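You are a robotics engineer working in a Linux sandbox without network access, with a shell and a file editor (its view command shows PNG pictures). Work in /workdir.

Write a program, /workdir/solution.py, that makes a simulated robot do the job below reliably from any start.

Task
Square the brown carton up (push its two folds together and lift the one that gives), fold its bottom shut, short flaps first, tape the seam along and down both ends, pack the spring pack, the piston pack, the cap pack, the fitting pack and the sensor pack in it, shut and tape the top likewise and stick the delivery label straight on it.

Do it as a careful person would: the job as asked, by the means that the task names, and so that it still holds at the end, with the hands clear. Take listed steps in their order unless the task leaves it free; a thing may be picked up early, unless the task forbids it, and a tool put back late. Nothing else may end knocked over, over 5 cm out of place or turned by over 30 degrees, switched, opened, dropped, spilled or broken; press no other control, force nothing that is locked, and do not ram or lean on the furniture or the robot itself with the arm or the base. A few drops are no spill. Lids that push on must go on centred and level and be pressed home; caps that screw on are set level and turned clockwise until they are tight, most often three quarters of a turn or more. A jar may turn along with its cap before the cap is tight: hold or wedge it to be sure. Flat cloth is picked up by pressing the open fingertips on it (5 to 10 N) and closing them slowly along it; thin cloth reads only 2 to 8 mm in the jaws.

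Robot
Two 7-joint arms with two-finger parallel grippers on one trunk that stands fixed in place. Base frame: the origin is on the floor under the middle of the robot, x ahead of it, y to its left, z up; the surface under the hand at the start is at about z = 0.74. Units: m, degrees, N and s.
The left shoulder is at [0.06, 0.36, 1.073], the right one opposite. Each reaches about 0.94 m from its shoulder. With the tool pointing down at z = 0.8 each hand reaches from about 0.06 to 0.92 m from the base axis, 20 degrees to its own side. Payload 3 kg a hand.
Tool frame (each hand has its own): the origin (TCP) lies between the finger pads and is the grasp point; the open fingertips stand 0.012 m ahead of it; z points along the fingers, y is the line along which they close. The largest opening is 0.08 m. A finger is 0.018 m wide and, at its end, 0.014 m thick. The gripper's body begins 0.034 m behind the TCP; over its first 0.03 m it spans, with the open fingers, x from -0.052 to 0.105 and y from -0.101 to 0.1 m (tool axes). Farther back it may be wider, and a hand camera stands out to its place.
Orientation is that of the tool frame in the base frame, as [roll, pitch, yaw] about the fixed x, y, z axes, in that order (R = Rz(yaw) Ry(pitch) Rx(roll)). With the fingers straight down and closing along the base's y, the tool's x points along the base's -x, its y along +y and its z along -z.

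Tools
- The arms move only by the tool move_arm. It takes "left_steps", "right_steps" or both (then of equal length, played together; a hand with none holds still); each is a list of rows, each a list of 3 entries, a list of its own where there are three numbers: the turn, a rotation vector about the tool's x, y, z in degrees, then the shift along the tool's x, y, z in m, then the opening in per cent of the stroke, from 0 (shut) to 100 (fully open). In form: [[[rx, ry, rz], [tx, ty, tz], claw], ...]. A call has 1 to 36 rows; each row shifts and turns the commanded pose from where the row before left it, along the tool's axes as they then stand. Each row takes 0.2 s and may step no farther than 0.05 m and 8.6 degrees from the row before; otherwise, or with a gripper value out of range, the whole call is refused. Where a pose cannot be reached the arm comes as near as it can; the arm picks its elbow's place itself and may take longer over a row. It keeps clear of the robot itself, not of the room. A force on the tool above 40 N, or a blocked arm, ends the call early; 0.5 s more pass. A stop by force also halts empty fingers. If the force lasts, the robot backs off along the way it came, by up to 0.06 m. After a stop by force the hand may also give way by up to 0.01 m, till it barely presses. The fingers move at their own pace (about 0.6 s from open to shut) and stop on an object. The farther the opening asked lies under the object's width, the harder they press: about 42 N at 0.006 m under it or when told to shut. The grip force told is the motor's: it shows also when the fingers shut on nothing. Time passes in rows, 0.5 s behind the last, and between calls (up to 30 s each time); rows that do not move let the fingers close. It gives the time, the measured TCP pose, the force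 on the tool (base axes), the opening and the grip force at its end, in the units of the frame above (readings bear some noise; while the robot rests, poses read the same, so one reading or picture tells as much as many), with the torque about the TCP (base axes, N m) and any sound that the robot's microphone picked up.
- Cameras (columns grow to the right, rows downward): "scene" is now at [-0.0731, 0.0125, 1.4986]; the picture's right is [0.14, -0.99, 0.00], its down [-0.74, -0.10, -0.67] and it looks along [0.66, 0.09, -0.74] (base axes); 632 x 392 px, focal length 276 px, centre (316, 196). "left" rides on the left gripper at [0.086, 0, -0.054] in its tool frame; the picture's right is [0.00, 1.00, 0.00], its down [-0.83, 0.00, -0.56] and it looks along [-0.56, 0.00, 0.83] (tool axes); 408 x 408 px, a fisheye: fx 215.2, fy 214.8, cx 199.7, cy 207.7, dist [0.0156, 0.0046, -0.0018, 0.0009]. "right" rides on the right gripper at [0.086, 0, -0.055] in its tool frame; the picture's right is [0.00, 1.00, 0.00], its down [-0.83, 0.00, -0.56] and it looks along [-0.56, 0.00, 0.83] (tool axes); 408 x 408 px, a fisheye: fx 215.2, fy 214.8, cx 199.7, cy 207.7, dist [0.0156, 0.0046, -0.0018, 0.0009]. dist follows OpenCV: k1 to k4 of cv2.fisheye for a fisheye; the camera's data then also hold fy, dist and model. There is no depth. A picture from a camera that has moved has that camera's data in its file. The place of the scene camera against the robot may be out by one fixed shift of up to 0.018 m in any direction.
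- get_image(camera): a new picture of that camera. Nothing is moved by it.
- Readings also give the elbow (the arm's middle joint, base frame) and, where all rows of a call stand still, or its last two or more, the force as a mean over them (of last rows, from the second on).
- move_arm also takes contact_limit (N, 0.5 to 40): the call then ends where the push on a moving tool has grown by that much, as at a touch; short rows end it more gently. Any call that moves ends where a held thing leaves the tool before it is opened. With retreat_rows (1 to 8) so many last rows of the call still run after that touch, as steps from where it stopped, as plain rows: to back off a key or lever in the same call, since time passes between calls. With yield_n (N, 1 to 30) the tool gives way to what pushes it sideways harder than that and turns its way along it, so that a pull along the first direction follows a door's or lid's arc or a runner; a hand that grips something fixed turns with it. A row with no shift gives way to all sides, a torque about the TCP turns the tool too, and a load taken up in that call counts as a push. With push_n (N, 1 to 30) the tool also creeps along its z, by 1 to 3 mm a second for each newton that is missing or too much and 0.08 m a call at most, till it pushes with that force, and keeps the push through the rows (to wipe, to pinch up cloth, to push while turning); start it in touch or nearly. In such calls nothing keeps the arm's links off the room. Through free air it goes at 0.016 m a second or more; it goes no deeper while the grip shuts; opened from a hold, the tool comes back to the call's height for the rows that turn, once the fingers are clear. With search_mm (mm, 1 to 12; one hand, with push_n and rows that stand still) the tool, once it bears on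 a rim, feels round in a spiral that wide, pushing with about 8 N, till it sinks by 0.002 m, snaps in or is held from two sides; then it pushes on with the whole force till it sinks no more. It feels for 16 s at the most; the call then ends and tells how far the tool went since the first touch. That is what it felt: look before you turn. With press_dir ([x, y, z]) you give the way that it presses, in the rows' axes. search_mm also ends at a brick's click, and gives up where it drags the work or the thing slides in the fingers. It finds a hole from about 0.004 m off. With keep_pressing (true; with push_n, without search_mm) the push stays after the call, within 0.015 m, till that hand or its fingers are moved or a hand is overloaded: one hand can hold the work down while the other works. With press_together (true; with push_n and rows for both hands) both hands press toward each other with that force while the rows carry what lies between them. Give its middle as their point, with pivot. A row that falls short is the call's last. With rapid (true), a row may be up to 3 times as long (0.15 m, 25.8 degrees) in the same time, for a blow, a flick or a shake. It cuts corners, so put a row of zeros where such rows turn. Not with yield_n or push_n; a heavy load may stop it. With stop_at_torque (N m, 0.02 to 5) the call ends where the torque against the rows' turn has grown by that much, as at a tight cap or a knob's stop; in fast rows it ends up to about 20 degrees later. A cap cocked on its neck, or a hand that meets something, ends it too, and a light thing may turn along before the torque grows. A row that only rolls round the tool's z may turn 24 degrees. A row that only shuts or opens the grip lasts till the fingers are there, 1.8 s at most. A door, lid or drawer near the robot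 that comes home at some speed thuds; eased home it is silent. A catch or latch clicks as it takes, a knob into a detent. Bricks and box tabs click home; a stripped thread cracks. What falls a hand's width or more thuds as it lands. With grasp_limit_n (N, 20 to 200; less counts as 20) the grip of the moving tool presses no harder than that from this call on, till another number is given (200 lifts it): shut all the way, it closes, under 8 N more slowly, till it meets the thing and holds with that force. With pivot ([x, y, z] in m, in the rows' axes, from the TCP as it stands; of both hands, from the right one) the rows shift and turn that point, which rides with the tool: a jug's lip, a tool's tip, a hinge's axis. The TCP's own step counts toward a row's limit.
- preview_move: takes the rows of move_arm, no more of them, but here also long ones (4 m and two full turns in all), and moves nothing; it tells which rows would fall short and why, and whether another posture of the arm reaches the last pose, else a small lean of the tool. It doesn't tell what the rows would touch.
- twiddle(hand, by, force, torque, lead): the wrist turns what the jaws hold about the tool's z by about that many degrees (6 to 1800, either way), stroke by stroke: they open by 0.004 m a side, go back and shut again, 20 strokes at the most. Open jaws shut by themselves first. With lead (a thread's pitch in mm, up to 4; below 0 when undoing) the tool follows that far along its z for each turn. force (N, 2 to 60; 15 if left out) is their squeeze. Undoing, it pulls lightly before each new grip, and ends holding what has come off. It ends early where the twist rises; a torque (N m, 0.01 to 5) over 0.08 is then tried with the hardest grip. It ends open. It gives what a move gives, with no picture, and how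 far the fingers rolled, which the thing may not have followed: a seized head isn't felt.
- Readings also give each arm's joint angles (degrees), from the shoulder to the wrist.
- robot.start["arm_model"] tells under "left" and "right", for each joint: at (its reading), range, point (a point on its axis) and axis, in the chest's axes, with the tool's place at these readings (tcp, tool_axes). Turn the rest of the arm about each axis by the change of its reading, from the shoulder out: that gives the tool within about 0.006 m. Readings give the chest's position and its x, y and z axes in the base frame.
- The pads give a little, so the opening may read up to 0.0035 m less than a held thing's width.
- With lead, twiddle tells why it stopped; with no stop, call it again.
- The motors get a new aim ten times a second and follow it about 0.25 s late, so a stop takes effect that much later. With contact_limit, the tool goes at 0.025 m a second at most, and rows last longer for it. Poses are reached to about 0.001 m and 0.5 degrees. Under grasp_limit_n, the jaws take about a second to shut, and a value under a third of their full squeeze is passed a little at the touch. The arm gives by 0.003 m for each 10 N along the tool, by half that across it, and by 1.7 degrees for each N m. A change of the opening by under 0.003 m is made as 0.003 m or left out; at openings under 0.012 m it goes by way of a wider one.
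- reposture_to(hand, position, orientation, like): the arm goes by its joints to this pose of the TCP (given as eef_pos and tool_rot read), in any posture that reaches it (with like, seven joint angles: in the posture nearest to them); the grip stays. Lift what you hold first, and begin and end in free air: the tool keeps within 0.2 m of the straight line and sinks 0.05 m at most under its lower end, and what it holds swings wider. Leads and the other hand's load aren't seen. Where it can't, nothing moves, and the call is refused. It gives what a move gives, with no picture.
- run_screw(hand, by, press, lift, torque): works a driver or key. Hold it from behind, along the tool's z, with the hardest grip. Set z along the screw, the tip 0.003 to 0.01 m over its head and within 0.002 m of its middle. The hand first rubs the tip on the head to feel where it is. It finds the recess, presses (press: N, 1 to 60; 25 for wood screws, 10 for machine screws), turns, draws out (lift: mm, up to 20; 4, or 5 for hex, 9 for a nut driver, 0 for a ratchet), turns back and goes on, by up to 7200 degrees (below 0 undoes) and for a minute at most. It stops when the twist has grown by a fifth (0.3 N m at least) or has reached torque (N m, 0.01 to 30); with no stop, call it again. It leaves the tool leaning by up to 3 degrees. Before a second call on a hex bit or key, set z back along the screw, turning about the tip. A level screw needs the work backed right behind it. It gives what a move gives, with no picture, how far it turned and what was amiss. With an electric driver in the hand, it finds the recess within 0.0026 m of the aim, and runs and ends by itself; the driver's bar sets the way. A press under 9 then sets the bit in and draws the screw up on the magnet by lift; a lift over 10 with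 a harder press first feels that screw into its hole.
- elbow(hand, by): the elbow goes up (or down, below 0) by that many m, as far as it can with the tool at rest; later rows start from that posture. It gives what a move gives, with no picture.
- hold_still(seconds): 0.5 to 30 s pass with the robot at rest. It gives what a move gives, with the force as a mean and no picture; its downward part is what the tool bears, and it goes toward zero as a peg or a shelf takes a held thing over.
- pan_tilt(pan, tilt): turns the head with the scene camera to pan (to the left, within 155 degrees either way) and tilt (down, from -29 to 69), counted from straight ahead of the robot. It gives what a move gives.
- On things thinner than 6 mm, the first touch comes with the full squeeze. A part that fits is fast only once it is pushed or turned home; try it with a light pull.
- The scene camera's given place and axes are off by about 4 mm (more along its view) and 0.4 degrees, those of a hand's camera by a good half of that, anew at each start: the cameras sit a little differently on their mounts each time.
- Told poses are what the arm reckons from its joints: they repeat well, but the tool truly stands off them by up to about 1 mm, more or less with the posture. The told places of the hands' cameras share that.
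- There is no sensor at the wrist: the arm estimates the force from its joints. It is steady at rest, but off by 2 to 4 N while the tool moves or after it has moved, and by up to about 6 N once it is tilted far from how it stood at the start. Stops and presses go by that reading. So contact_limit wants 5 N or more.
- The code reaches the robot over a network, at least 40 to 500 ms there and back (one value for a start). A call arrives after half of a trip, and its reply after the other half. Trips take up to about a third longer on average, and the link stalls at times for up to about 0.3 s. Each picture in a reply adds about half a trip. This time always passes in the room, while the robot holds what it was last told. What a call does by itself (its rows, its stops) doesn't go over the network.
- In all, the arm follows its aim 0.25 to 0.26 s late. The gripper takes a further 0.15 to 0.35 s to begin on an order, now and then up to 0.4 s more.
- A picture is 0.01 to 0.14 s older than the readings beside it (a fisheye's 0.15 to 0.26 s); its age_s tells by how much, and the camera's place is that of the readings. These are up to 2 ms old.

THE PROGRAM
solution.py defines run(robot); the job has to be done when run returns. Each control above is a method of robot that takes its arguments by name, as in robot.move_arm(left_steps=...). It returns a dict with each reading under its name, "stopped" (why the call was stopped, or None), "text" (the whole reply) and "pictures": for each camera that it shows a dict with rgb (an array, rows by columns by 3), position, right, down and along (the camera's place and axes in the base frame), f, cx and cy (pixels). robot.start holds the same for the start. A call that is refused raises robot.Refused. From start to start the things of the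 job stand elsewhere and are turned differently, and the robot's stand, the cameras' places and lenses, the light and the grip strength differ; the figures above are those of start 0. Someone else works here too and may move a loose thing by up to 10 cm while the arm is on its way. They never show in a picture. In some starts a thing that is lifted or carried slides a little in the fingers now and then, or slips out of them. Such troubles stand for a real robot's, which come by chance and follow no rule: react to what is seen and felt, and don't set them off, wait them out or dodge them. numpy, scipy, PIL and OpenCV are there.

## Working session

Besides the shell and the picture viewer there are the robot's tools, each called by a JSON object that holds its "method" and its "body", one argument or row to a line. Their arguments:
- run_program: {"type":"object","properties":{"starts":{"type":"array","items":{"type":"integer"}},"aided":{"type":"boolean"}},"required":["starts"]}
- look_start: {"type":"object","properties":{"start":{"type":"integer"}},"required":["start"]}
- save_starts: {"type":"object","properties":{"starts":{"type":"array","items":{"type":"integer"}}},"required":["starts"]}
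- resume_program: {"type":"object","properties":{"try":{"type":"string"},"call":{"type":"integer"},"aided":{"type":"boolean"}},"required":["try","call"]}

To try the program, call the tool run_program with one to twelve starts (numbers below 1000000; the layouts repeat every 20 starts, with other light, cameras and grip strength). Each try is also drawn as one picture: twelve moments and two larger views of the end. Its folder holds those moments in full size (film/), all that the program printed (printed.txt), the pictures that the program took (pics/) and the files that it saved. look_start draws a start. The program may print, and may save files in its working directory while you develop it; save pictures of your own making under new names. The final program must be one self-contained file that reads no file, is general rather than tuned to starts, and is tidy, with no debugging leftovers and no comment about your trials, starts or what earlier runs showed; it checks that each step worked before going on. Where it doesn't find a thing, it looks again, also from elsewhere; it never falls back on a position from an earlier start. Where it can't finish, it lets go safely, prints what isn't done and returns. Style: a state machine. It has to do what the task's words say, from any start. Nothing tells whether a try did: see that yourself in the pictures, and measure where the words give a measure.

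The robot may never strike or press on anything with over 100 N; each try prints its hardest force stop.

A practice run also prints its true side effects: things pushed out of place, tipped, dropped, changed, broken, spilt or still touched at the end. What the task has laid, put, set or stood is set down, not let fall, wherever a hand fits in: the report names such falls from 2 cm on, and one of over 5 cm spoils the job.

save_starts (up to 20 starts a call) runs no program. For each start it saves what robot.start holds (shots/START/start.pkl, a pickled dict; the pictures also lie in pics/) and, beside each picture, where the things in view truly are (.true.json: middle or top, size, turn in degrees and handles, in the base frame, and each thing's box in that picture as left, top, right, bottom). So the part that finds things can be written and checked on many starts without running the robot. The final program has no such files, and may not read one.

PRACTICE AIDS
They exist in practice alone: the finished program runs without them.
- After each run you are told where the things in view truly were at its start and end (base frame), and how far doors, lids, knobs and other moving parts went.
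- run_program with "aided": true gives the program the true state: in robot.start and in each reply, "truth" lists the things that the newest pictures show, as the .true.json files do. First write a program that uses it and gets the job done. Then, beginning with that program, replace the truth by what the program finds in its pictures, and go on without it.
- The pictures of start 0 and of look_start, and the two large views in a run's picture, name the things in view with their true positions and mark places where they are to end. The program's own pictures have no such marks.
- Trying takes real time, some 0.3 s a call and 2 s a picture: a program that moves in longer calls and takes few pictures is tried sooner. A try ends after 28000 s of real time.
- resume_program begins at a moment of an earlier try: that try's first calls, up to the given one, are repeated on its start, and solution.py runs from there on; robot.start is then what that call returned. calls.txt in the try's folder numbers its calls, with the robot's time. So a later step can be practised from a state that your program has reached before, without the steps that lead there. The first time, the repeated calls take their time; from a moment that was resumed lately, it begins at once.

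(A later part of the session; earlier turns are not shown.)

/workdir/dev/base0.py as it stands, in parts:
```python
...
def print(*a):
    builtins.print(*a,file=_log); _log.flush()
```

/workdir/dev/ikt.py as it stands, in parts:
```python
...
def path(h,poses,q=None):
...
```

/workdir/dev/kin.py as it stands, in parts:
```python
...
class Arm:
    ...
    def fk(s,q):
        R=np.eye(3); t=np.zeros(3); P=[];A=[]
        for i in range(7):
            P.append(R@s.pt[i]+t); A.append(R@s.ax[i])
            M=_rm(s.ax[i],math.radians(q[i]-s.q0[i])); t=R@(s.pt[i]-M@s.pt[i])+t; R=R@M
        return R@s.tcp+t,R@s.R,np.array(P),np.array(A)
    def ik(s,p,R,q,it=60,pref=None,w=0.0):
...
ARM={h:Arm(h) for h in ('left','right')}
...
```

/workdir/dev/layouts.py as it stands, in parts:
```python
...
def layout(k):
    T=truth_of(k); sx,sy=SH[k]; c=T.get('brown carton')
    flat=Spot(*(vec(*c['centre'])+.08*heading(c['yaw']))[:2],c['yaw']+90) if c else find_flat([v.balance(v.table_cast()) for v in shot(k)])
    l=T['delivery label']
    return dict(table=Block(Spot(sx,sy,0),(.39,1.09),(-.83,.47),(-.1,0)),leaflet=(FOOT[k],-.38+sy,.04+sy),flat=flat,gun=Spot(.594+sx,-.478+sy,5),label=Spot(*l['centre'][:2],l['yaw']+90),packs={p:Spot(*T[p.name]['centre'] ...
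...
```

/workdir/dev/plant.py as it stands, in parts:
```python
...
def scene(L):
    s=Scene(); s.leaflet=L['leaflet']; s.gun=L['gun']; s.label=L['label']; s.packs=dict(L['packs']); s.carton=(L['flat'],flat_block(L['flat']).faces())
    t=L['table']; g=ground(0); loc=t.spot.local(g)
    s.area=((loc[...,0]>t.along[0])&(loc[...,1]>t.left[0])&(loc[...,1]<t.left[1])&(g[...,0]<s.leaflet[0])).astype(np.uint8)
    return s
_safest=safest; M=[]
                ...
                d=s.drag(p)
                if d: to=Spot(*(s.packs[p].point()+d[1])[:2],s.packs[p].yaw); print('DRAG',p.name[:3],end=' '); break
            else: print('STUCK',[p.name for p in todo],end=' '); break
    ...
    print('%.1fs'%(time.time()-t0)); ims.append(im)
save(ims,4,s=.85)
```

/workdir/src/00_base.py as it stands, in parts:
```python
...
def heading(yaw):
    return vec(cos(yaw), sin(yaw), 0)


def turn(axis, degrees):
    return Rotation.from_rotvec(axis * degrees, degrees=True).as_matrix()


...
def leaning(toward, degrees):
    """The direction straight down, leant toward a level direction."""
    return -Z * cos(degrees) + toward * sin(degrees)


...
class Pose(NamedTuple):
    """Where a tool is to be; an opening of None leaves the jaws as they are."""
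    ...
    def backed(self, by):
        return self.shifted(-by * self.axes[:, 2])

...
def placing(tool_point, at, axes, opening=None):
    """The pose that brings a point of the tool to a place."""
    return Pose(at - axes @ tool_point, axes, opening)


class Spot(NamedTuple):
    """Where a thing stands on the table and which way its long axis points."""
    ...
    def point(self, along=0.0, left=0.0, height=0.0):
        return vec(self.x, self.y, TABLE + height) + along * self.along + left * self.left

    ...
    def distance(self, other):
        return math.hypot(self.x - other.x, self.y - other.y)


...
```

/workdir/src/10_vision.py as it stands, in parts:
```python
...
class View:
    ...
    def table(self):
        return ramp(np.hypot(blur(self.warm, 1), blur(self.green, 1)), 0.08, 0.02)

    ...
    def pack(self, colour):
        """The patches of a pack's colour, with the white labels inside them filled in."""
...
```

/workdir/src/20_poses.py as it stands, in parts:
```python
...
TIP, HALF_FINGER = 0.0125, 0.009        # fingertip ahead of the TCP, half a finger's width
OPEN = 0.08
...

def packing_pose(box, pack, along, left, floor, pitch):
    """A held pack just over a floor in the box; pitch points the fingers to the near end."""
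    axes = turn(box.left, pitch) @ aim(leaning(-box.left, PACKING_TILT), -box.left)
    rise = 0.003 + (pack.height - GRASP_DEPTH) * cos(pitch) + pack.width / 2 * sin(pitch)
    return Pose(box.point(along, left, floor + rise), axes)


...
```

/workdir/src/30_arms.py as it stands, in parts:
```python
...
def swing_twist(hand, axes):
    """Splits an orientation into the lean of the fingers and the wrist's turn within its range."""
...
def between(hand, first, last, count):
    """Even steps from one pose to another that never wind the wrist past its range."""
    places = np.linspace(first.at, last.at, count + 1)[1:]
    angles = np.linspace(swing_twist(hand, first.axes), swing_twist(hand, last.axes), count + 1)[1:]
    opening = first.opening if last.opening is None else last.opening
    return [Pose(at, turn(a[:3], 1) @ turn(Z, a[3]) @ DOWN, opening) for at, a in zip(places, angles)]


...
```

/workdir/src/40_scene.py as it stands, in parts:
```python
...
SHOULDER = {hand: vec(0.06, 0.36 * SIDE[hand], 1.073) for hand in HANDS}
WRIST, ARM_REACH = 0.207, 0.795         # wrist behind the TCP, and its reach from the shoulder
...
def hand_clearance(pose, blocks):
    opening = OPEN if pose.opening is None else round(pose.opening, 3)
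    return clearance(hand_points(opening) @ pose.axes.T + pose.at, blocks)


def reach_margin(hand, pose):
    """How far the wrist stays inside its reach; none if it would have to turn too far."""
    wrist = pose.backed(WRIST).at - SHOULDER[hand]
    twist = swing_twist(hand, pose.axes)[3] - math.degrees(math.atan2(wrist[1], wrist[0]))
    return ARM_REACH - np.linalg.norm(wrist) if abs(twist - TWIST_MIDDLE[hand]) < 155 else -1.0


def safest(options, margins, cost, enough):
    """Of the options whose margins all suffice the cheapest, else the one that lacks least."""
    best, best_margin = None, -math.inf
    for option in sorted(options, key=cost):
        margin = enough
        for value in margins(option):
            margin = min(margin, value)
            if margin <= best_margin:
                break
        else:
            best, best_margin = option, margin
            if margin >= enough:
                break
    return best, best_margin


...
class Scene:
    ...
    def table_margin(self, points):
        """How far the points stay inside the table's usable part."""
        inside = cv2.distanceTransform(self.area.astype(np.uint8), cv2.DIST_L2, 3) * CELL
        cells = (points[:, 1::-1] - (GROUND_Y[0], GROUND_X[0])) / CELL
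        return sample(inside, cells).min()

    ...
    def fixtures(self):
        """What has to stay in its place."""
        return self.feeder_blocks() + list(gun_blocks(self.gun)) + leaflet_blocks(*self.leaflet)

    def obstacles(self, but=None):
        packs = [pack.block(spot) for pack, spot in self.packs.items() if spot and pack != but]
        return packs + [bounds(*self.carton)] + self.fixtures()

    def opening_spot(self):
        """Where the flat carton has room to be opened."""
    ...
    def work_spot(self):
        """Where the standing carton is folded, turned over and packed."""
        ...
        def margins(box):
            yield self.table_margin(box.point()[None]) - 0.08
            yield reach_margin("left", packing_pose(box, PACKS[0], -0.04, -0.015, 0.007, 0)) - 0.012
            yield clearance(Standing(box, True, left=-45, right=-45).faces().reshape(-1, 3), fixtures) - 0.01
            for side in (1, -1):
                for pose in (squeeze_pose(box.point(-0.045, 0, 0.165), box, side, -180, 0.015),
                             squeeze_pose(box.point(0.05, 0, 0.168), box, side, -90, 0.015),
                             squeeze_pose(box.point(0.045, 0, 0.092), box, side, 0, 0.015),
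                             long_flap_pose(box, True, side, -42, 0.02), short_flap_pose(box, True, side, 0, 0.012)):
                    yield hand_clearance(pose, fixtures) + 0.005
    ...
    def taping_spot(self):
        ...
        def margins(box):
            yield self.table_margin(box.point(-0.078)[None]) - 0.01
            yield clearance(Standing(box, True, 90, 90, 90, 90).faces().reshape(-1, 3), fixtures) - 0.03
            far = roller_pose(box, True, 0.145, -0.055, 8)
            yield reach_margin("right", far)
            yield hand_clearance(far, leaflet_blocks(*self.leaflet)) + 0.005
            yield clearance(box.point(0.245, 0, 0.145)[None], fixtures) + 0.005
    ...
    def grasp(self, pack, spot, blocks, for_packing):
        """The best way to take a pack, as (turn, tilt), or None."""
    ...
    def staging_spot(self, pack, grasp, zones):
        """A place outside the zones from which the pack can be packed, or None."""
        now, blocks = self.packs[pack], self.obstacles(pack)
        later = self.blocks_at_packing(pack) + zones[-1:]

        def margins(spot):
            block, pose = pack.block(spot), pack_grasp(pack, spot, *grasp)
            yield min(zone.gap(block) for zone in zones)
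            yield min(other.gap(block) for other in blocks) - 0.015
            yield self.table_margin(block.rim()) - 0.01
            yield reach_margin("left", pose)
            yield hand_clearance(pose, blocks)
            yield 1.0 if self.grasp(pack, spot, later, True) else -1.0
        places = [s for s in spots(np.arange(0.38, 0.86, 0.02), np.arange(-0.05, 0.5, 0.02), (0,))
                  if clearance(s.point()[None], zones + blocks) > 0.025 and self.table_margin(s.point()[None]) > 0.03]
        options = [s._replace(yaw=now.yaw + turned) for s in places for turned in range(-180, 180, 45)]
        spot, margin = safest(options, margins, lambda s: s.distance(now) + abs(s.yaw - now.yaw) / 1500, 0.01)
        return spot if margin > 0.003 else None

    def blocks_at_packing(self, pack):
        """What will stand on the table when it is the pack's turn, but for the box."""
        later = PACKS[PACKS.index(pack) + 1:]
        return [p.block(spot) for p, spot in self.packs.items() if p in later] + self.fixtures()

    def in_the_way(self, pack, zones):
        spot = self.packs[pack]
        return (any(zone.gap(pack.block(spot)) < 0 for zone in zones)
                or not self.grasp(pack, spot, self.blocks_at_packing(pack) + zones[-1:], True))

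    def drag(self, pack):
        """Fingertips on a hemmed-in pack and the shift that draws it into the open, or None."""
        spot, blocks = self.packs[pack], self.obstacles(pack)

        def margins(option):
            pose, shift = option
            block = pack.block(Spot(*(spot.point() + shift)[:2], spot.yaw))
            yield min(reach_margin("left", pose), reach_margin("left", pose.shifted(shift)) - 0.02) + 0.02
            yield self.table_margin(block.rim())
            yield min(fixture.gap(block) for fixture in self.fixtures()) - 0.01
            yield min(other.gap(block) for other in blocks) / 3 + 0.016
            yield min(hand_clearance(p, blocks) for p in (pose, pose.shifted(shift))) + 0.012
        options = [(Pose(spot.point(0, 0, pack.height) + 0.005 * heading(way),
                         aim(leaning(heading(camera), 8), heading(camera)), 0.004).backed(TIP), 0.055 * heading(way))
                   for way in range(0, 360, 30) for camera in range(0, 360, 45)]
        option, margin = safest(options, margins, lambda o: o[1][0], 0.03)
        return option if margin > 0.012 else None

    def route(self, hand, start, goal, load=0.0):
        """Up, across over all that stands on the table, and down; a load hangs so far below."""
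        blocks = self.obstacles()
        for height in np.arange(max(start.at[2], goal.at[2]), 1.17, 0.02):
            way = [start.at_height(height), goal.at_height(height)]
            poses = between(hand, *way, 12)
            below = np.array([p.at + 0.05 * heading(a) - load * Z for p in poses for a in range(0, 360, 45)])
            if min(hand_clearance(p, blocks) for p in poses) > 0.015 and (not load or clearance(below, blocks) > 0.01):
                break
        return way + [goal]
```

```bash
cd /workdir/dev; for f in ex15 ex17 ex18 ex19 ex21 ikt; do echo "#### $f"; cat $f.py; done; cat ../last; tail -5 ../runs/051*/calls.txt
```

```text
#### ex15
def main(robot):
    b=Bot(robot); b.cmd['right'][2]=0; b.cmd['left'][2]=0.08
    C=V(0.6145,-0.1405,0.9255); a=V(cd(5.6),sd(5.6),0); w=V(-sd(5.6),cd(5.6),0)
    def G(s,dz,lam): return gun2(C+s*a+dz*Z,-a,lam)
    b.cmd['right'][:2]=G(-0.10,0.007,20)
    def F(off): return long_pose(C+0.08*w+0.02*a-0.0035*Z,-w,90,r=0.025,lean=35,off=off)
    b.cmd['left'][:2]=F(-0.007)[:2]
    C=C+0.063*a
    b.go(left=F(-0.009),right=G(-0.10,0.007,20),step=0.008); C=C-0.003*a; b.go(left=F(-0.011)); b.look('scene'); allang(b,'dragged'); print(b.truth('brown carton left wall'),C-0.1218*a)
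    for s,dz,lam in ((-0.123,0.007,20),(-0.144,0.008,40),(-0.144,-0.012,82)):
        b.go(right=G(s,dz,lam),step=0.008,turn=5); ft(b,'right','go %g %g'%(s,dz))
    s=-0.132
    for dz in (-0.012,-0.03,-0.05):
        b.go(right=G(s,dz,82),step=0.004); ft(b,'right','down %g'%dz)
    b.look('scene','s0'); allang(b,'down'); print(b.truth('red tape gun'))
    b.go(right=[G(-0.145,-0.05,82),up(G(-0.145,-0.05,82),-0.055*w)],step=0.01); ft(b,'right','side'); b.look('scene','s1')
    b.go(right=[G(-0.145,-0.05,82),G(-0.143,-0.055,30)],step=0.01); ft(b,'right','tilt')
    b.go(right=G(-0.136,-0.055,30),step=0.003); ft(b,'right','blade')
    b.go(right=[G(-0.15,-0.055,30),up(G(-0.15,-0.055,30),-0.055*w)],step=0.01); ft(b,'right','side'); b.look('scene','s2')
    b.go(right=[up(G(-0.17,-0.055,30),-0.15*w),up(G(-0.1,-0.055,10),-0.25*w)],step=0.02); ft(b,'right','side'); b.look('scene','s3'); allang(b,'side')
#### ex17
def flip_pose(C,w,a,side,phi,gap,beta=None,o=0.08):
    if beta is None: beta=np.interp(phi,[-180,-90,-30,0],[-8,0,0,10])
    R=frame(-side*w,Z*cd(phi)+a*sd(phi))@rot(Y,-beta)
    reach=0.0125*abs(R[:,2]@w)+0.009*abs(R[:,0]@w)
    return (C+side*w*(0.0835+gap+reach),R,o)
def st(b,tag,name=None):
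    if name: b.look('scene',name)
    L=b.last
    t=T(b,'back wall') or T(b,'left wall') or T(b,'right wall') or {}
    print(tag,'t=%.1f'%L['time_s'],'L',L['left_eef_pos'],L['left_ft_force'],'R',L['right_eef_pos'],L['right_ft_force'],t.get('name','')[13:],t.get('centre'),t.get('axis'))
def main(robot):
    b=Bot(robot); b.look('scene')
    C=V(0.675,-0.135,0.865); a=V(cd(5.4),sd(5.4),0); w=np.cross(Z,a)
    def both(C,phi,gap,beta=None): return dict(left=flip_pose(C,w,a,1,phi,gap,beta),right=flip_pose(C,w,a,-1,phi,gap,beta))
    g=-0.009
    b.go(**both(C,-180,0.015)); b.go(**both(C,-180,g),step=0.01); st(b,'squeeze')
    C2=V(0.62,-0.15,0.95)
    b.go(**both(C+0.03*Z,-180,g),step=0.01); st(b,'lift1'); b.go(**both(C2,-180,g),step=0.02); st(b,'lift','s0')
    p0=-180
    for i,p1 in enumerate((-150,-120,-90,-45,0)):
        W=[both(C2,ph,g) for ph in np.linspace(p0,p1,2+(p1-p0)//6)[1:]]; p0=p1
        b.go(left=[x['left'] for x in W],right=[x['right'] for x in W]); st(b,'roll %d'%p1,'s%d'%(i+1))
    C3=V(0.62,-0.15,0.85)
    b.go(**both(C3,0,g),step=0.02); st(b,'low')
    for be in (15,20,25,30):
        b.go(**both(C3,0,g,be)); st(b,'beta %d'%be)
    C3[2]=0.80
    b.go(**both(C3,0,g,30),step=0.01); st(b,'down','s6'); b.show()
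    b.go(**both(C3,0,0.03,30),step=0.01); b.go(**both(C3+0.2*Z,0,0.1,30)); b.look('scene','s7'); allang(b,'free'); carton(b)
#### ex18
def main(robot):
    b=Bot(robot); b.cmd['left'][2]=b.cmd['right'][2]=0.08
    a=V(cd(5.5),sd(5.5),0); w=np.cross(Z,a); C=V(0.6195,-0.152,0.844)
    (pl,Rl),(pr,Rr)=b.pose('left'),b.pose('right')
    b.go(left=[(pl+0.05*w+0.01*Z,Rl),(pl+0.08*w+0.2*Z,Rl)],right=[(pr-0.05*w+0.01*Z,Rr),(pr-0.08*w+0.2*Z,Rr)])
    def pinch(s,th,o=None,r=0.060,C=C):
        H=C+s*0.08*w+s*0.034*a; d=Z*cd(th)-s*w*sd(th); n=s*w*cd(th)+Z*sd(th)
        return (H+r*d+0.00175*n,frame(-d,-a),o)
    b.go(left=[up(pinch(1,0,0.04),0.07*Z+0.1*w),up(pinch(1,0,0.04),0.06*Z)],right=[up(pinch(-1,0,0.04),0.07*Z-0.1*w),up(pinch(-1,0,0.04),0.06*Z)]); b.look('scene'); b.show()
    b.go(left=pinch(1,0),right=pinch(-1,0),step=0.02); allang(b,'in')
    b.go(left=[pinch(1,0,0)]*4,right=[pinch(-1,0,0)]*4,grasp_limit_n=60); allang(b,'grip'); b.show()
    def both(ths,lift): return dict(left=[pinch(1,t,C=C+l*Z) for t,l in zip(ths,lift)],right=[pinch(-1,t,C=C+l*Z) for t,l in zip(ths,lift)])
    ts=np.arange(-5,-91,-5); b.go(**both(ts,np.interp(-ts,[30,80],[0,0.08]))); b.look('scene','s0'); allang(b,'splayed'); b.show()
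    ts=np.arange(-85,-44,5); b.go(**both(ts,np.interp(-ts,[50,85],[0.0,0.08]))); allang(b,'back')
    b.go(left=[pinch(1,-45,0.03)]*4,right=[pinch(-1,-45,0.03)]*4); allang(b,'open')
    b.go(left=pinch(1,-45,0.03,0.16),right=pinch(-1,-45,0.03,0.16))
    b.go(left=(V(0.55,0.2,1.02),DOWN,0.08),right=(V(0.55,-0.45,1.05),DOWN,0.08)); b.look('scene','s1'); allang(b,'free'); carton(b)
#### ex19
PACKS=[('spring pack',0.045,0.032),('piston pack',0.05,0.03),('cap pack',0.046,0.042),('fitting pack',0.042,0.03),('sensor pack',0.04,0.036)]
def main(robot):
    b=Bot(robot)
    a=V(cd(5.5),sd(5.5),0); w=np.cross(Z,a); C=V(0.619,-0.151,0.0); be=22
    def put(s,gam,floor,wd,h,lat=-0.015,o=0.0):
        R=rot(w,-gam)@frame(-Z*cd(be)-w*sd(be),-w)
        return (C+s*a+lat*w+Z*(floor+0.004+(h-0.003)*cd(gam)+wd/2*abs(sd(gam))),R,o)
    plans=[[(-0.031,-28,0.80),(-0.031,-28,0.76),(-0.042,-28,0.747)],
           [(0,0,0.80),(0.01,0,0.785),(0.01,0,0.747),(-0.029,-18,0.747)],
           [(0,0,0.80),(0.015,0,0.785),(0.015,0,0.744)],
           [(0,0,0.82),(0.015,0,0.80),(0.015,0,0.786)],
           [(-0.017,-15,0.83),(-0.027,-15,0.815),(-0.027,-15,0.777)]]
    for k,((n,wd,h),plan) in enumerate(zip(PACKS,plans)):
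      for attempt in range(3):
        b.go(left=(V(0.55,0.16,1.02),DOWN,0.08)); b.look('left'); t=b.truth(n); print(n,t['centre'],t['yaw'],t['tilt'])
        x,y,_=t['centre']; e=V(cd(t['yaw']),sd(t['yaw']),0); e=e if e@V(-1,-0.3,0)>0 else -e
        R=frame(-Z*cd(be)+e*sd(be),e); p=V(x,y,0.74+h-0.003); ex=0
        if n=='sensor pack': R=frame(-Z*cd(8)+e*sd(8),e); ex=0.025*sd(14)
        if n=='cap pack': R=frame(-Z,e); p[2]=0.785; ex=0.045*sd(22)+0.003
        b.go(left=[(V(x,y,1.0),R,0.08),(p+0.04*Z,R)]); b.go(left=(p,R),step=0.015)
        b.grip('left',0,grasp_limit_n=25)
        W=[put(q[0],q[1],q[2]+ex,wd,h) for q in plan]
        if b.go(left=[(p+0.03*Z,R),(V(x,y,0.98),R),(W[0][0]*V(1,1,0)+0.98*Z,W[0][1]),W[0]],soft=True): print('LOST',b.last['stopped']); continue
        b.go(left=W[1:],step=0.01); ft(b,'left',n+' down'); print('    ',b.last['left_joint angles'])
        b.grip('left',wd+0.01)
        b.go(left=[up(W[-1][:2],0.02*Z),up(W[0][:2],0.02*Z),(W[0][0]*V(1,1,0)+1.02*Z,W[0][1])],step=0.025)
        break
    b.go(left=cam_pose(C+V(0,0,1.05)+0.02*w,C+0.75*Z,w*0.3-a)); b.look('left','s5')
    for t in b.last['truth']:
        if t['name'].endswith('pack'): d=V(*t['centre'])-C; print(t['name'],round(d@a,3),round(d@w,3),t['centre'][2],t['yaw'],t['tilt'],t['foot_top_z'])
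    print(b.truth('brown carton inside'))
    L=V(0.75,0.157,0.815)
    b.go(left=[(V(0.55,0.16,1.02),DOWN,0.08),cam_pose(L+V(-0.17,0.0,0.12),L,-X)]); b.look('left','s6')
    b.go(left=cam_pose(L+V(-0.05,0.17,0.04),L-0.04*X,Y-Z)); b.look('left','s7'); print(b.truth('delivery label'),b.truth('label feeder'))
    b.go(left=(V(0.55,0.2,1.05),DOWN,0.08)); b.look('scene','s8')
#### ex21
def lab(b,tag): t=b.truth('delivery label'); print(tag,'t=%.1f'%b.last['time_s'],b.last['stopped'],b.last['left_eef_pos'],b.last['left_ft_force'],b.last['left_opening'],t and (t['centre'],t['yaw'],t['tilt'],t['foot_top_z']))
def main(robot):
    b=Bot(robot)
    f=V(cd(-12),sd(-12),0); l=np.cross(Z,f); E=V(0.787,0.12,0.815)-0.059*f; al=50
    R=frame(f*cd(al)-Z*sd(al),l); n=f*sd(al)+Z*cd(al)
    def low(dx,dz,o): return (E+dx*f+dz*Z+o/2*n-0.0125*R[:,2],R,o)
    def see(name):
        b.look('left',name+'l'); b.look('right',name+'r')
    b.go(left=[up(low(-0.04,-0.01,0.04),-0.04*R[:,2]+0.08*Z),low(-0.04,-0.01,0.04)],right=[(V(0.6,-0.2,1.0),yawR(60)),cam_pose(E-0.17*l+0.07*Z,E+0.0*X,-l-Z)]); see('s0'); lab(b,'before'); b.show()
    b.go(left=low(-0.006,-0.012,0.04),step=0.01); lab(b,'under')
    b.go(left=low(-0.006,0.001,0.04),step=0.005); see('s1'); lab(b,'lifted')
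    b.go(left=[low(-0.006,0.001,o) for o in (0.03,0.02,0.01,0.0,0.0,0.0,0.0,0.0)],grasp_limit_n=20); see('s2'); lab(b,'shut')
    for i,(dx,dz) in enumerate(((-0.012,0.012),(-0.03,0.035),(-0.06,0.07),(-0.1,0.11))):
        b.go(left=low(dx,dz,0),step=0.008); see('s%d'%(3+i)); lab(b,'pull')
#### ikt
import sys; sys.path.insert(0,'/workdir/dev')
from kin import ARM
exec(open('/workdir/dev/tv.py').read()); exec(open('/workdir/src/20_poses.py').read()); exec(open('/workdir/src/30_arms.py').read())
def path(h,poses,q=None):
    A=ARM[h]; q=A.q0 if q is None else q; p,R,_,_=A.fk(q); cur=Pose(p,R,.08); worst=0; mg=99; wj=0; reach=0
    for t in poses:
        for s in between(h,cur,t,steps_needed(h,cur,t,.045)):
            q,e=A.ik(s.at,s.axes,q,3,w=.5); q,e=A.ik(s.at,s.axes,q,15)
            worst=max(worst,e); m=np.minimum(q-A.lo,A.hi-q)
            if m.min()<mg: mg=m.min(); wj=m.argmin()+1
            reach=max(reach,np.linalg.norm(s.at-.207*s.axes[:,2]-vec(.06,.36*SIDE[h],1.073)))
        cur=t
    return ('%s%2.0f(j%d) %.2f'%('!' if worst>.002 else ' ',mg,wj,reach)),q
def seqs(b):
    L,R=park_pose(b,1),park_pose(b,-1); S={}
    for u in (False,True):
        n='T' if u else 'B'
        S['near'+n]=('right',[R,roller_pose(b,u,.125,-.055,5),roller_pose(b,u,.12,.007,8),roller_pose(b,u,-.12,.007,20),roller_pose(b,u,-.144,.008,40),roller_pose(b,u,-.144,-.012,82),roller_pose(b,u,-.145,-.05,82)])
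    S['pack']=('left',[L,packing_pose(b,PACKS[0],-.03,-.015,.2,28),packing_pose(b,PACKS[0],-.042,-.015,.007,28),packing_pose(b,PACKS[0],.015,-.015,.007,0),packing_pose(b,PACKS[0],.015,-.015,.2,0)])
    S['pinchL']=('left',[L,pinch_pose(b,True,1,0,72),pinch_pose(b,True,1,-90,lift=.08)])
    S['pinchR']=('right',[R,pinch_pose(b,True,-1,0,72),pinch_pose(b,True,-1,-90,lift=.08)])
    S['farR']=('right',[R,short_flap_pose(b,True,-1,0,.012),short_flap_pose(b,True,-1,95)])
    S['H']=('right',[R,short_flaps_hold(b,True,0),long_flap_pose(b,True,-1,-46),long_flap_pose(b,True,-1,90)])
    S['K']=('left',[L,seam_hold(b,True,0),edge_hold(b,True,0),long_flap_pose(b,True,1,-46)])
    for h in HANDS:
        S['flip'+h[0]]=(h,[park_pose(b,SIDE[h])]+[squeeze_pose(b.point(s,0,z),b,SIDE[h],r,g) for s,z,r,g in((-.045,.165,-180,.02),(-.02,.25,-135,0),(.07,.17,-90,0),(0,.17,-90,0),(0,.21,-45,0),(.04,.09,0,0),(.04,.09,0,.03))])
    return S
if __name__=='__main__':
  first=1
  for yaw in (0,10,20):
    for x,y in ((.55,-.15),(.55,-.22),(.59,-.15),(.59,-.22),(.63,-.1),(.63,-.16),(.63,-.22),(.66,-.14)):
        S=seqs(Spot(x,y,yaw))
        if first: print(' '*14,*['%-12s'%k for k in S]); first=0
        print('%2d %.2f %5.2f '%(yaw,x,y),*[path(*v)[0] for v in S.values()])
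#!/bin/bash
ls -d /workdir/runs/* | tail -${1:-1}
18 27.8 s get_image
19 28.6 s get_image
20 31.5 s move_arm
21 32.0 s get_image
22 32.9 s get_image
```

```bash
cd /workdir; python3 - <<'EOF'
import re
p='src/40_scene.py'; s=open(p).read()
a=s.index('def reach_margin'); b=s.index('def safest')
s=s[:a]+'''def stretch_margin(hand, pose):
    """How far the wrist stays inside the arm's reach."""
    return ARM_REACH - np.linalg.norm(pose.backed(WRIST).at - SHOULDER[hand])


def reach_margin(hand, pose):
    """Likewise, but none if the wrist would have to turn too far."""
    wrist = pose.backed(WRIST).at - SHOULDER[hand]
    twist = swing_twist(hand, pose.axes)[3] - math.degrees(math.atan2(wrist[1], wrist[0]))
    return stretch_margin(hand, pose) if abs(twist - TWIST_MIDDLE[hand]) < 155 else -1.0


'''+s[b:]
s=s.replace('''yield reach_margin("left", packing_pose(box, PACKS[0], -0.04, -0.015, 0.007, 0)) - 0.012''','''yield stretch_margin("left", packing_pose(box, PACKS[0], -0.04, -0.015, 0.007, 0)) - 0.012''')
s=s.replace('''yield reach_margin("right", far)''','''yield stretch_margin("right", far)''')
a=s.index('    def drag(self'); b=s.index('    def route(')
s=s[:a]+'''    def drag(self, pack):
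        """The hand, the pose and the shift that draw a hemmed-in pack into the open, or None."""
        spot, blocks = self.packs[pack], self.obstacles(pack)

        def shifted(shift):
            return Spot(*(spot.point() + shift)[:2], spot.yaw)

        def room(shift):
            block, halfway = pack.block(shifted(shift)), pack.block(shifted(shift / 2))
            return min(self.table_margin(block.rim()) - 0.01, min(other.gap(block) for other in blocks) + 0.003,
                       min(other.gap(halfway) for other in blocks if other.height[0] < 0.05) + 0.008)

        def margins(option):
            hand, pose, shift = option
            for share in (0, 1, 0.5):
                yield reach_margin(hand, pose.shifted(share * shift)) + 0.004
                yield hand_clearance(pose.shifted(share * shift), blocks)
        shifts = [length * heading(way) for length in (0.035, 0.06, 0.09, 0.12) for way in range(60, 301, 20)]
        costs = {tuple(shift): shift[0] + 1.2 * np.linalg.norm(shift) + (not self.grasp(pack, shifted(shift), blocks, False))
                 for shift in shifts if room(shift) > 0}
        touches = [(hand, drag_pose(pack, spot, azimuth, camera))
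                   for hand in HANDS for azimuth in range(0, 360, 20) for camera in (90, -90)]
        options = [(hand, pose, vec(*shift)) for hand, pose in touches
                   if min(margins((hand, pose, vec(0, 0, 0)))) > 0.002 for shift in costs]
        option, margin = safest(options, margins, lambda o: costs[tuple(o[2])], 0.008)
        return option if margin > 0.002 else None

'''+s[b:]
s=s.replace('''        later = self.blocks_at_packing(pack) + zones[-1:]

        def margins(spot):''','''        later = self.blocks_at_packing(pack) + zones[-1:]
        sooner = [(p, spot, self.blocks_at_packing(p, pack) + zones[-1:]) for p, spot in self.packs.items()
                  if PACKS.index(p) < PACKS.index(pack) and not self.in_the_way(p, zones)]

        def margins(spot):''')
s=s.replace('''            yield 1.0 if self.grasp(pack, spot, later, True) else -1.0
''','''            for other, place, others in [(pack, spot, later)] + sooner:
                yield 1.0 if self.grasp(other, place, others + [block] * (other != pack), True) else -1.0
''')
s=s.replace('''    def blocks_at_packing(self, pack):
        """What will stand on the table when it is the pack's turn, but for the box."""
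        later = PACKS[PACKS.index(pack) + 1:]
        return [p.block(spot) for p, spot in self.packs.items() if p in later] + self.fixtures()''','''    def blocks_at_packing(self, pack, but=None):
        """What will stand on the table beside the box when it is the pack's turn."""
        later = PACKS[PACKS.index(pack) + 1:]
        return [p.block(spot) for p, spot in self.packs.items() if p in later and p != but] + self.fixtures()''')
s=s.replace('''        options = [s._replace(yaw=now.yaw + turned) for s in places for turned in range(-180, 180, 45)]
        spot, margin = safest(options, margins, lambda s: s.distance(now) + abs(s.yaw - now.yaw) / 1500, 0.01)''','''        options = [s._replace(yaw=now.yaw + turned) for s in places for turned in range(-180, 180, 45)]
        spot, margin = safest(options, margins, lambda s: s.distance(now) + abs(s.yaw - now.yaw) / 1500, 0.008)''')
open(p,'w').write(s)
p='src/20_poses.py'; s=open(p).read()
s=s.replace('''def packing_pose(''','''def drag_pose(pack, spot, azimuth, camera):
    """One open fingertip on a pack's top; the other one hangs beside it, clear of the table."""
    roll = math.degrees(math.asin(min(0.027, pack.height - 0.008) / 0.091))
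    axes = aim(leaning(heading(azimuth), roll), heading(azimuth + camera))
    return placing(vec(0, math.copysign(OPEN / 2, axes[2, 1]), TIP), spot.point(0, 0, pack.height), axes, OPEN)


def packing_pose(''')
open(p,'w').write(s)
p='dev/plant.py'; s=open(p).read()
s=s.replace("d[1])[:2]","d[2])[:2]").replace("print('DRAG',p.name[:3],end=' ')","print('DRAG',d[0][0],p.name[:3],np.round(d[2][:2],2),'%.3f'%M[-1],end=' ')")
open(p,'w').write(s)
EOF
(python3 dev/plant.py 0 1 2 3 4 5 6 7 8 9 > /tmp/p1.txt; cp v/a.png v/b.png) & (sleep 1; sed 's#save(ims,4,s=.85)#save(ims,4,"/workdir/v/c.png",s=.85)#' dev/plant.py > /tmp/plant2.py; python3 /tmp/plant2.py 10 11 12 13 14 15 16 17 18 19 > /tmp/p2.txt); wait; cat /tmp/p1.txt /tmp/p2.txt
```

```text
0 [ 0.59 -0.16  0.  ] [ 0.66 -0.2   0.  ] [ 0.6 -0.2 21. ] [0.004 0.014 0.015] 5.5s spr (270, 0) fit (0, 22) sen (270, 22) DRAG l cap [-0.02 -0.09] 0.008 cap (180, 22) 26.4s
1 [ 0.63 -0.26  0.  ] [ 0.64 -0.18  0.  ] [ 0.64 -0.2  17.  ] [0.015 0.015 0.015] 0.2s spr (180, 0) fit (180, 0) DRAG l cap [-0.02 -0.09] 0.008 cap (0, 22) DRAG r sen [-0.06 -0.02] 0.008 sen (90, 40) 19.9s
2 [ 0.59 -0.21  0.  ] [ 0.56 -0.18  0.  ] [ 0.6 -0.2 21. ] [0.015 0.015 0.015] 0.2s spr (180, 0) fit (180, 0) sen (180, 22) DRAG l cap [-0.01 -0.06] 0.008 spr (270, 0) 18.4s
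3 [ 0.63 -0.21  0.  ] [ 0.64 -0.18  0.  ] [ 0.64 -0.2  17.  ] [0.015 0.015 0.015] 0.2s spr (180, 0) STUCK ['sensor pack'] 2.0s
4 [ 0.59 -0.11  0.  ] [ 0.59 -0.18  0.  ] [ 0.6 -0.2 21. ] [0.015 0.015 0.015] 0.1s spr (180, 0) 1.4s
5 [ 0.56 -0.25 -8.  ] [ 0.57 -0.28  0.  ] [ 0.6 -0.2 21. ] [0.011 0.015 0.015] 5.8s spr (0, 0) fit (90, 0) sen (90, 0) DRAG l cap [-0.04  0.  ] 0.008 cap (180, -20) 26.1s
6 [ 0.59 -0.31  0.  ] [ 0.59 -0.19  0.  ] [ 0.6 -0.2 21. ] [0.015 0.015 0.015] 0.0s spr (180, 0) DRAG l cap [-0.05 -0.08] 0.008 cap (180, 0) DRAG r fit [-0.12  0.  ] 0.008 fit (180, 40) 14.9s
7 [ 0.58 -0.21  0.  ] [ 0.56 -0.25  0.  ] [ 0.53 -0.2  28.  ] [0.004 0.014 0.015] 3.2s fit (0, 0) sen (270, 22) DRAG l cap [-0.02 -0.03] 0.008 cap (180, 22) 16.3s
8 [ 0.59 -0.28 -8.  ] [ 0.59 -0.19  0.  ] [ 0.6 -0.2 21. ] [0.015 0.015 0.015] 0.2s fit (180, 22) sen (0, 0) DRAG l cap [-0.06 -0.02] 0.008 spr (270, 0) 12.4s
9 [ 0.59 -0.21  0.  ] [ 0.59 -0.18  0.  ] [ 0.6 -0.2 21. ] [0.015 0.015 0.015] 0.2s spr (180, 0) sen (0, 22) 3.5s
10 [ 0.56 -0.15 -8.  ] [ 0.59 -0.18  0.  ] [ 0.6 -0.2 21. ] [0.015 0.015 0.015] 1.2s pis (0, 0) cap (0, 0) sen (180, 22) DRAG l spr [-0.04  0.  ] 0.008 10.6s
11 [ 0.59 -0.3   0.  ] [ 0.58 -0.2   0.  ] [ 0.6 -0.2 21. ] [0.015 0.015 0.015] 0.1s spr (0, 0) DRAG l cap [-0.03  0.01] 0.008 cap (180, 40) DRAG r fit [-0.01  0.03] 0.008 DRAG r fit [ 0.01 -0.03] 0.008 DRAG r fit [-0.01  0.03] 0.008 DRAG r fit [ 0.01 -0.03] 0.008 DRAG r fit [-0.01  0.03] 0.008 DRAG r fit [ 0.01 -0.03] 0.008 DRAG r fit [-0.01  0.03] 0.008 DRAG r fit [ 0.01 -0.03] 0.008 DRAG r fit [-0.01  0.03] 0.008 20.7s
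12 [ 0.59 -0.16  8.  ] [ 0.62 -0.22  0.  ] [ 0.55 -0.2  26.  ] [0.004 0.014 0.015] 4.5s pis (0, 22) fit (270, 22) 16.1s
13 [ 0.59 -0.21  0.  ] [ 0.58 -0.18  0.  ] [ 0.6 -0.2 21. ] [0.015 0.015 0.015] 0.2s sen (180, 0) DRAG l cap [-0.04  0.  ] 0.008 9.1s
14 [ 0.56 -0.21  8.  ] [ 0.56 -0.29  0.  ] [ 0.6 -0.2 21. ] [0.008 0.014 0.015] 5.9s spr (180, 0) sen (0, 0) DRAG l cap [-0.01 -0.06] 0.008 DRAG l cap [-0.03 -0.02] 0.008 cap (0, 22) 37.4s
15 [ 0.59 -0.21  0.  ] [ 0.59 -0.18  0.  ] [ 0.6 -0.2 21. ] [0.015 0.015 0.015] 0.0s spr (180, 0) fit (180, 0) DRAG l cap [-0.02 -0.03] 0.008 cap (0, 40) DRAG l sen [-0.04  0.  ] 0.008 sen (270, 0) 14.3s
16 [ 0.59 -0.26  0.  ] [ 0.59 -0.18  0.  ] [ 0.6 -0.2 21. ] [0.015 0.015 0.015] 0.0s spr (180, 0) pis (0, 40) fit (90, 40) sen (180, 22) 7.8s
17 [ 0.59 -0.16  0.  ] [ 0.57 -0.18  0.  ] [ 0.6 -0.2 21. ] [0.015 0.015 0.015] 0.1s spr (0, 0) fit (0, 0) DRAG l cap [-0.03  0.01] 0.008 cap (0, 40) 4.8s
18 [ 0.59 -0.16  0.  ] [ 0.59 -0.18  0.  ] [ 0.6 -0.2 21. ] [0.015 0.015 0.015] 0.0s spr (0, 0) sen (270, 22) DRAG l cap [-0.03 -0.02] 0.008 spr (270, 0) cap (0, 40) 6.0s
19 [ 0.59 -0.26  0.  ] [ 0.58 -0.18  0.  ] [ 0.6 -0.2 21. ] [0.015 0.015 0.015] 0.1s spr (270, 0) sen (90, 22) 7.5s
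```

```bash
cd /workdir; cat > /tmp/t2.py <<'EOF'
src=open('/workdir/dev/plant.py').read(); exec(src[:src.index('ims=[]')])
def safest(options,margins,cost,enough):
    r=_safest(options,margins,cost,enough)
    if isinstance(r[0],Spot):
        o=min(options,key=cost); print('   default',np.round(o,2),np.round(list(margins(o)),3)); print('   chosen ',np.round(r[0],2),np.round(list(margins(r[0])),3))
    return r
np.set_printoptions(linewidth=200,suppress=True)
for k in (0,7,12,14,5):
    s=scene(layout(k)); print(k, np.round(s.label,3)); s.opening_spot(); s.work_spot()
s=scene(layout(3)); p=PACKS[4]; sp=s.packs[p]; print(sp)
for h in HANDS:
  print(h,sorted([(round(reach_margin(h,drag_pose(p,sp,a,c)),3),round(hand_clearance(drag_pose(p,sp,a,c),s.obstacles(p)),3),a,c) for a in range(0,360,20) for c in (90,-90)])[::-1][:5])
from kin import ARM
EOF
cd dev; PYTHONPATH=. python3 /tmp/t2.py; cat kin.py | head -60
```

```text
import pickle, math, numpy as np
from scipy.spatial.transform import Rotation as Rot
_s=pickle.load(open('/workdir/shots/0/start.pkl','rb'))
CH=np.array([0,0,1.073])
def _rm(a,t):
    K=np.array([[0,-a[2],a[1]],[a[2],0,-a[0]],[-a[1],a[0],0]]); return np.eye(3)+math.sin(t)*K+(1-math.cos(t))*K@K
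class Arm:
    def __init__(s,h):
        m=_s['arm_model'][h]; s.h=h
        s.q0=np.array(m['at']); s.lo,s.hi=np.array(m['range']).T
        s.pt=np.array(m['point'])+CH; s.ax=np.array(m['axis']); s.ax/=np.linalg.norm(s.ax,axis=1)[:,None]
        s.tcp=np.array(m['tcp'])+CH; s.R=Rot.from_matrix(np.array(m['tool_axes']).T).as_matrix()
    def fk(s,q):
        R=np.eye(3); t=np.zeros(3); P=[];A=[]
        for i in range(7):
            P.append(R@s.pt[i]+t); A.append(R@s.ax[i])
            M=_rm(s.ax[i],math.radians(q[i]-s.q0[i])); t=R@(s.pt[i]-M@s.pt[i])+t; R=R@M
        return R@s.tcp+t,R@s.R,np.array(P),np.array(A)
    def ik(s,p,R,q,it=60,pref=None,w=0.0):
        q=np.array(q,float)
        for _ in range(it):
            p1,R1,P,A=s.fk(q)
            e=np.r_[p-p1,0.3*Rot.from_matrix(R@R1.T).as_rotvec()]
            J=np.vstack([np.cross(A,p1-P).T,0.3*A.T])
            n=np.linalg.norm(e)
            if n<2e-4 and not w: break
            if n>0.08: e*=0.08/n
            free=np.ones(7,bool)
            for k in range(3):
                Jf=J*free; Ji=Jf.T@np.linalg.inv(Jf@Jf.T+1e-4*np.eye(6)); d=np.degrees(Ji@e)
                if w:
                    mid=(s.lo+s.hi)/2; x=(q-mid)/((s.hi-s.lo)/2)
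                    g=-20*x**7*w+(0 if pref is None else 0.1*w*(pref-q))
                    d+=((np.eye(7)-Ji@Jf)@(g*free))
                bad=((q+d<s.lo+1)&(d<0))|((q+d>s.hi-1)&(d>0))
                if not (bad&free).any(): break
                free&=~bad
            q=np.clip(q+d*free,s.lo+1,s.hi-1)
        p1,R1,P,A=s.fk(q)
        return q,np.linalg.norm(p-p1)+0.3*Rot.from_matrix(R@R1.T).magnitude()
    def margin(s,q): return np.minimum(q-s.lo,s.hi-q).min()
    def solutions(s,p,R,n=30,seed=0):
        rng=np.random.default_rng(seed); out=[]
        for i in range(n):
            q=s.q0+rng.normal(size=7)*[40,25,40,20,60,40,90] if i else s.q0
            q,e=s.ik(p,R,np.clip(q,s.lo+5,s.hi-5),40)
            if e>2e-3: continue
            q,e=s.ik(p,R,q,30,w=1); q,e=s.ik(p,R,q)
            if e<1e-3 and all(np.abs(q-o).max()>25 for o in out): out.append(q)
        return sorted(out,key=lambda q:-s.margin(q))
    def follow(s,poses,q,w=0.5,name=''):
        """continue from q through the poses; prints worst error, margin, lowest elbow and wrist"""
        p0,R0,_,_=s.fk(q); worst=0; mg=99; le=lw=9; Q=[]
        for t in poses:
            p,R=t[0],t[1]
            rv=Rot.from_matrix(R0.T@R).as_rotvec(); k=max(1,math.ceil(np.linalg.norm(p-p0)/0.04),math.ceil(np.degrees(np.linalg.norm(rv))/8))
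            for j in range(1,k+1):
                pp=p0+(p-p0)*j/k; RR=R0@Rot.from_rotvec(rv*j/k).as_matrix()
                q,e=s.ik(pp,RR,q,3,w=w); q,e=s.ik(pp,RR,q,15)
                P=s.fk(q)[2]; worst=max(worst,e); mg=min(mg,s.margin(q)); le=min(le,P[3,2]); lw=min(lw,P[4,2])Traceback (most recent call last):
  File "/tmp/t2.py", line 1, in <module>
    src=open('/workdir/dev/plant.py').read(); exec(src[:src.index('ims=[]')])
                                              ~~~~^^^^^^^^^^^^^^^^^^^^^^^^^^^
  File "<string>", line 2, in <module>
  File "<string>", line 1, in <module>
  File "<string>", line 2, in <module>
  File "<string>", line 12, in <module>
ModuleNotFoundError: No module named 'cv2'
```

```bash
cd /workdir/dev; sed -i '$d' /tmp/t2.py; cat >> /tmp/t2.py <<'EOF'
sys.path.insert(0,'/workdir/dev')
from kin import ARM
for h in HANDS:
    A=ARM[h]; print(np.round(A.pt,3),A.lo,A.hi)
    for az in (0,):
      for x in np.arange(.84,.92,.01):
        P_=drag_pose(p,Spot(x,-.02,0),20*-SIDE[h],90*-SIDE[h]*-1)
        q=A.q0
        for s_ in between(h,Pose(*A.fk(q)[:2],.08),P_,20): q,e=A.ik(s_.at,s_.axes,q,20)
        print(h,round(x,2),round(stretch_margin(h,P_),3),round(e,4),np.round(q))
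EOF
python3 /tmp/t2.py
```

```text
0 [0.665 0.215 0.   ]
   default [ 0.59 -0.17  0.  ] [ 0.123  0.166  0.035  0.049  0.006 -0.001  0.008]
   chosen  [ 0.59 -0.16  0.  ] [0.123 0.171 0.044 0.044 0.009 0.004 0.008]
   default [ 0.58 -0.18  0.  ] [0.103 0.098 0.092 0.068 0.048 0.011 0.087 0.151 0.04  0.024 0.018 0.064 0.088]
   chosen  [ 0.66 -0.2   0.  ] [0.073 0.027 0.026 0.071 0.048 0.014 0.085 0.141 0.017 0.017 0.016 0.05  0.03 ]
7 [  0.655   0.17  -31.   ]
   default [ 0.59 -0.25  0.  ] [ 0.085  0.122  0.006  0.031 -0.013 -0.018  0.018]
   chosen  [ 0.58 -0.21  0.  ] [0.094 0.153 0.041 0.025 0.009 0.004 0.008]
   default [ 0.58 -0.18  0.  ] [0.084 0.098 0.038 0.068 0.048 0.001 0.064 0.197 0.077 0.065 0.018 0.053 0.032]
   chosen  [ 0.56 -0.25  0.  ] [0.103 0.061 0.058 0.076 0.048 0.014 0.123 0.141 0.018 0.014 0.015 0.064 0.051]
12 [0.615 0.215 0.   ]
   default [ 0.59 -0.17  0.  ] [ 0.1    0.166  0.035  0.047  0.006 -0.006 -0.01 ]
   chosen  [ 0.59 -0.16  8.  ] [0.111 0.194 0.021 0.032 0.009 0.004 0.007]
   default [ 0.58 -0.18  0.  ] [0.1   0.098 0.054 0.068 0.048 0.011 0.065 0.149 0.036 0.021 0.018 0.064 0.048]
   chosen  [ 0.62 -0.22  0.  ] [0.061 0.042 0.014 0.073 0.048 0.018 0.105 0.139 0.015 0.026 0.018 0.04  0.018]
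14 [ 0.672  0.116 24.   ]
   default [ 0.59 -0.31  0.  ] [ 0.123  0.084 -0.003  0.065 -0.022 -0.02   0.034]
   chosen  [ 0.56 -0.21  8.  ] [0.084 0.191 0.033 0.008 0.009 0.011 0.009]
   default [ 0.58 -0.18  0.  ] [0.103 0.098 0.084 0.068 0.028 0.001 0.065 0.237 0.085 0.065 0.024 0.097 0.088]
   chosen  [ 0.56 -0.29  0.  ] [0.084 0.03  0.092 0.076 0.048 0.014 0.099 0.151 0.046 0.016 0.018 0.064 0.098]
5 [ 0.674  0.148 -8.   ]
   default [ 0.59 -0.29  0.  ] [ 0.123  0.097  0.016  0.084 -0.004 -0.008  0.03 ]
   chosen  [ 0.56 -0.25 -8.  ] [0.105 0.121 0.042 0.065 0.018 0.03  0.011]
   default [ 0.58 -0.18  0.  ] [0.103 0.098 0.112 0.068 0.048 0.001 0.061 0.202 0.085 0.065 0.024 0.097 0.106]
   chosen  [ 0.57 -0.28  0.  ] [0.094 0.031 0.092 0.073 0.048 0.016 0.116 0.152 0.041 0.025 0.018 0.064 0.115]
Spot(x=0.863, y=0.054, yaw=173.0)
left [(np.float64(0.032), np.float64(0.002), 340, 90), (np.float64(0.032), np.float64(-0.004), 340, -90), (np.float64(0.026), np.float64(-0.02), 320, 90), (np.float64(0.026), np.float64(-0.02), 320, -90), (np.float64(0.025), np.float64(0.002), 0, 90)]
right [(np.float64(-0.012), np.float64(0.015), 20, -90), (np.float64(-0.012), np.float64(0.002), 20, 90), (np.float64(-0.014), np.float64(0.009), 40, 90), (np.float64(-0.014), np.float64(0.009), 40, -90), (np.float64(-0.024), np.float64(-0.001), 0, -90)]
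[[ 0.06   0.36   1.073]
 [ 0.06   0.36   1.073]
 [-0.005  0.366  1.382]
 [ 0.074  0.35   1.399]
 [ 0.437  0.281  1.266]
 [ 0.437  0.281  1.266]
 [ 0.523  0.266  1.159]] [-164.  -99. -164.    6. -164.  -33. -209.] [164.  99. 164. 174. 164. 179. 119.]
left 0.84 0.024 0.0001 [ 17.  70.  15.  58. -24.  38. -72.]
left 0.85 0.015 0.0002 [ 18.  73.  15.  52. -23.  40. -74.]
left 0.86 0.006 0.0 [ 19.  77.  16.  45. -22.  44. -76.]
left 0.87 -0.003 0.0003 [ 20.  84.  16.  31. -21.  50. -79.]
left 0.88 -0.012 0.0148 [ 25.  93.   4.  13.  -6.  56. -84.]
left 0.89 -0.021 0.022 [ 22.  83.  10.  32. -14.  47. -81.]
left 0.9 -0.03 0.0321 [ 26.  83.  -4.  30.   3.  47. -85.]
left 0.91 -0.039 0.0606 [ 25.  82.  -0.  30.  -1.  46. -85.]
left 0.92 -0.048 0.0727 [ 24.  81.   1.  33.  -3.  43. -85.]
[[ 0.06  -0.36   1.073]
 [ 0.06  -0.36   1.073]
 [ 0.023 -0.37   1.387]
 [ 0.1   -0.342  1.397]
 [ 0.447 -0.218  1.26 ]
 [ 0.447 -0.218  1.26 ]
 [ 0.53  -0.188  1.154]] [-164.  -99. -164.    6. -164.  -33. -209.] [164.  99. 164. 174. 164. 179. 119.]
right 0.84 0.041 0.0 [ 14.  65.  14.  66. -22.  33. -75.]
right 0.85 0.032 0.0 [ 14.  67.  14.  62. -22.  35. -76.]
right 0.86 0.023 0.0001 [ 15.  70.  14.  57. -21.  38. -77.]
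right 0.87 0.013 0.0002 [ 15.  73.  15.  51. -21.  40. -79.]
right 0.88 0.004 0.0 [ 16.  77.  15.  43. -20.  44. -80.]
right 0.89 -0.005 0.0016 [ 20.  86.  10.  27. -13.  51. -85.]
right 0.9 -0.014 0.0211 [ 21.  75.   2.  45.  -3.  42. -86.]
right 0.91 -0.023 0.0239 [ 23.  83.  -2.  31.   1.  47. -88.]
right 0.92 -0.032 0.0369 [ 20.  84.   5.  29.  -7.  48. -87.]
```

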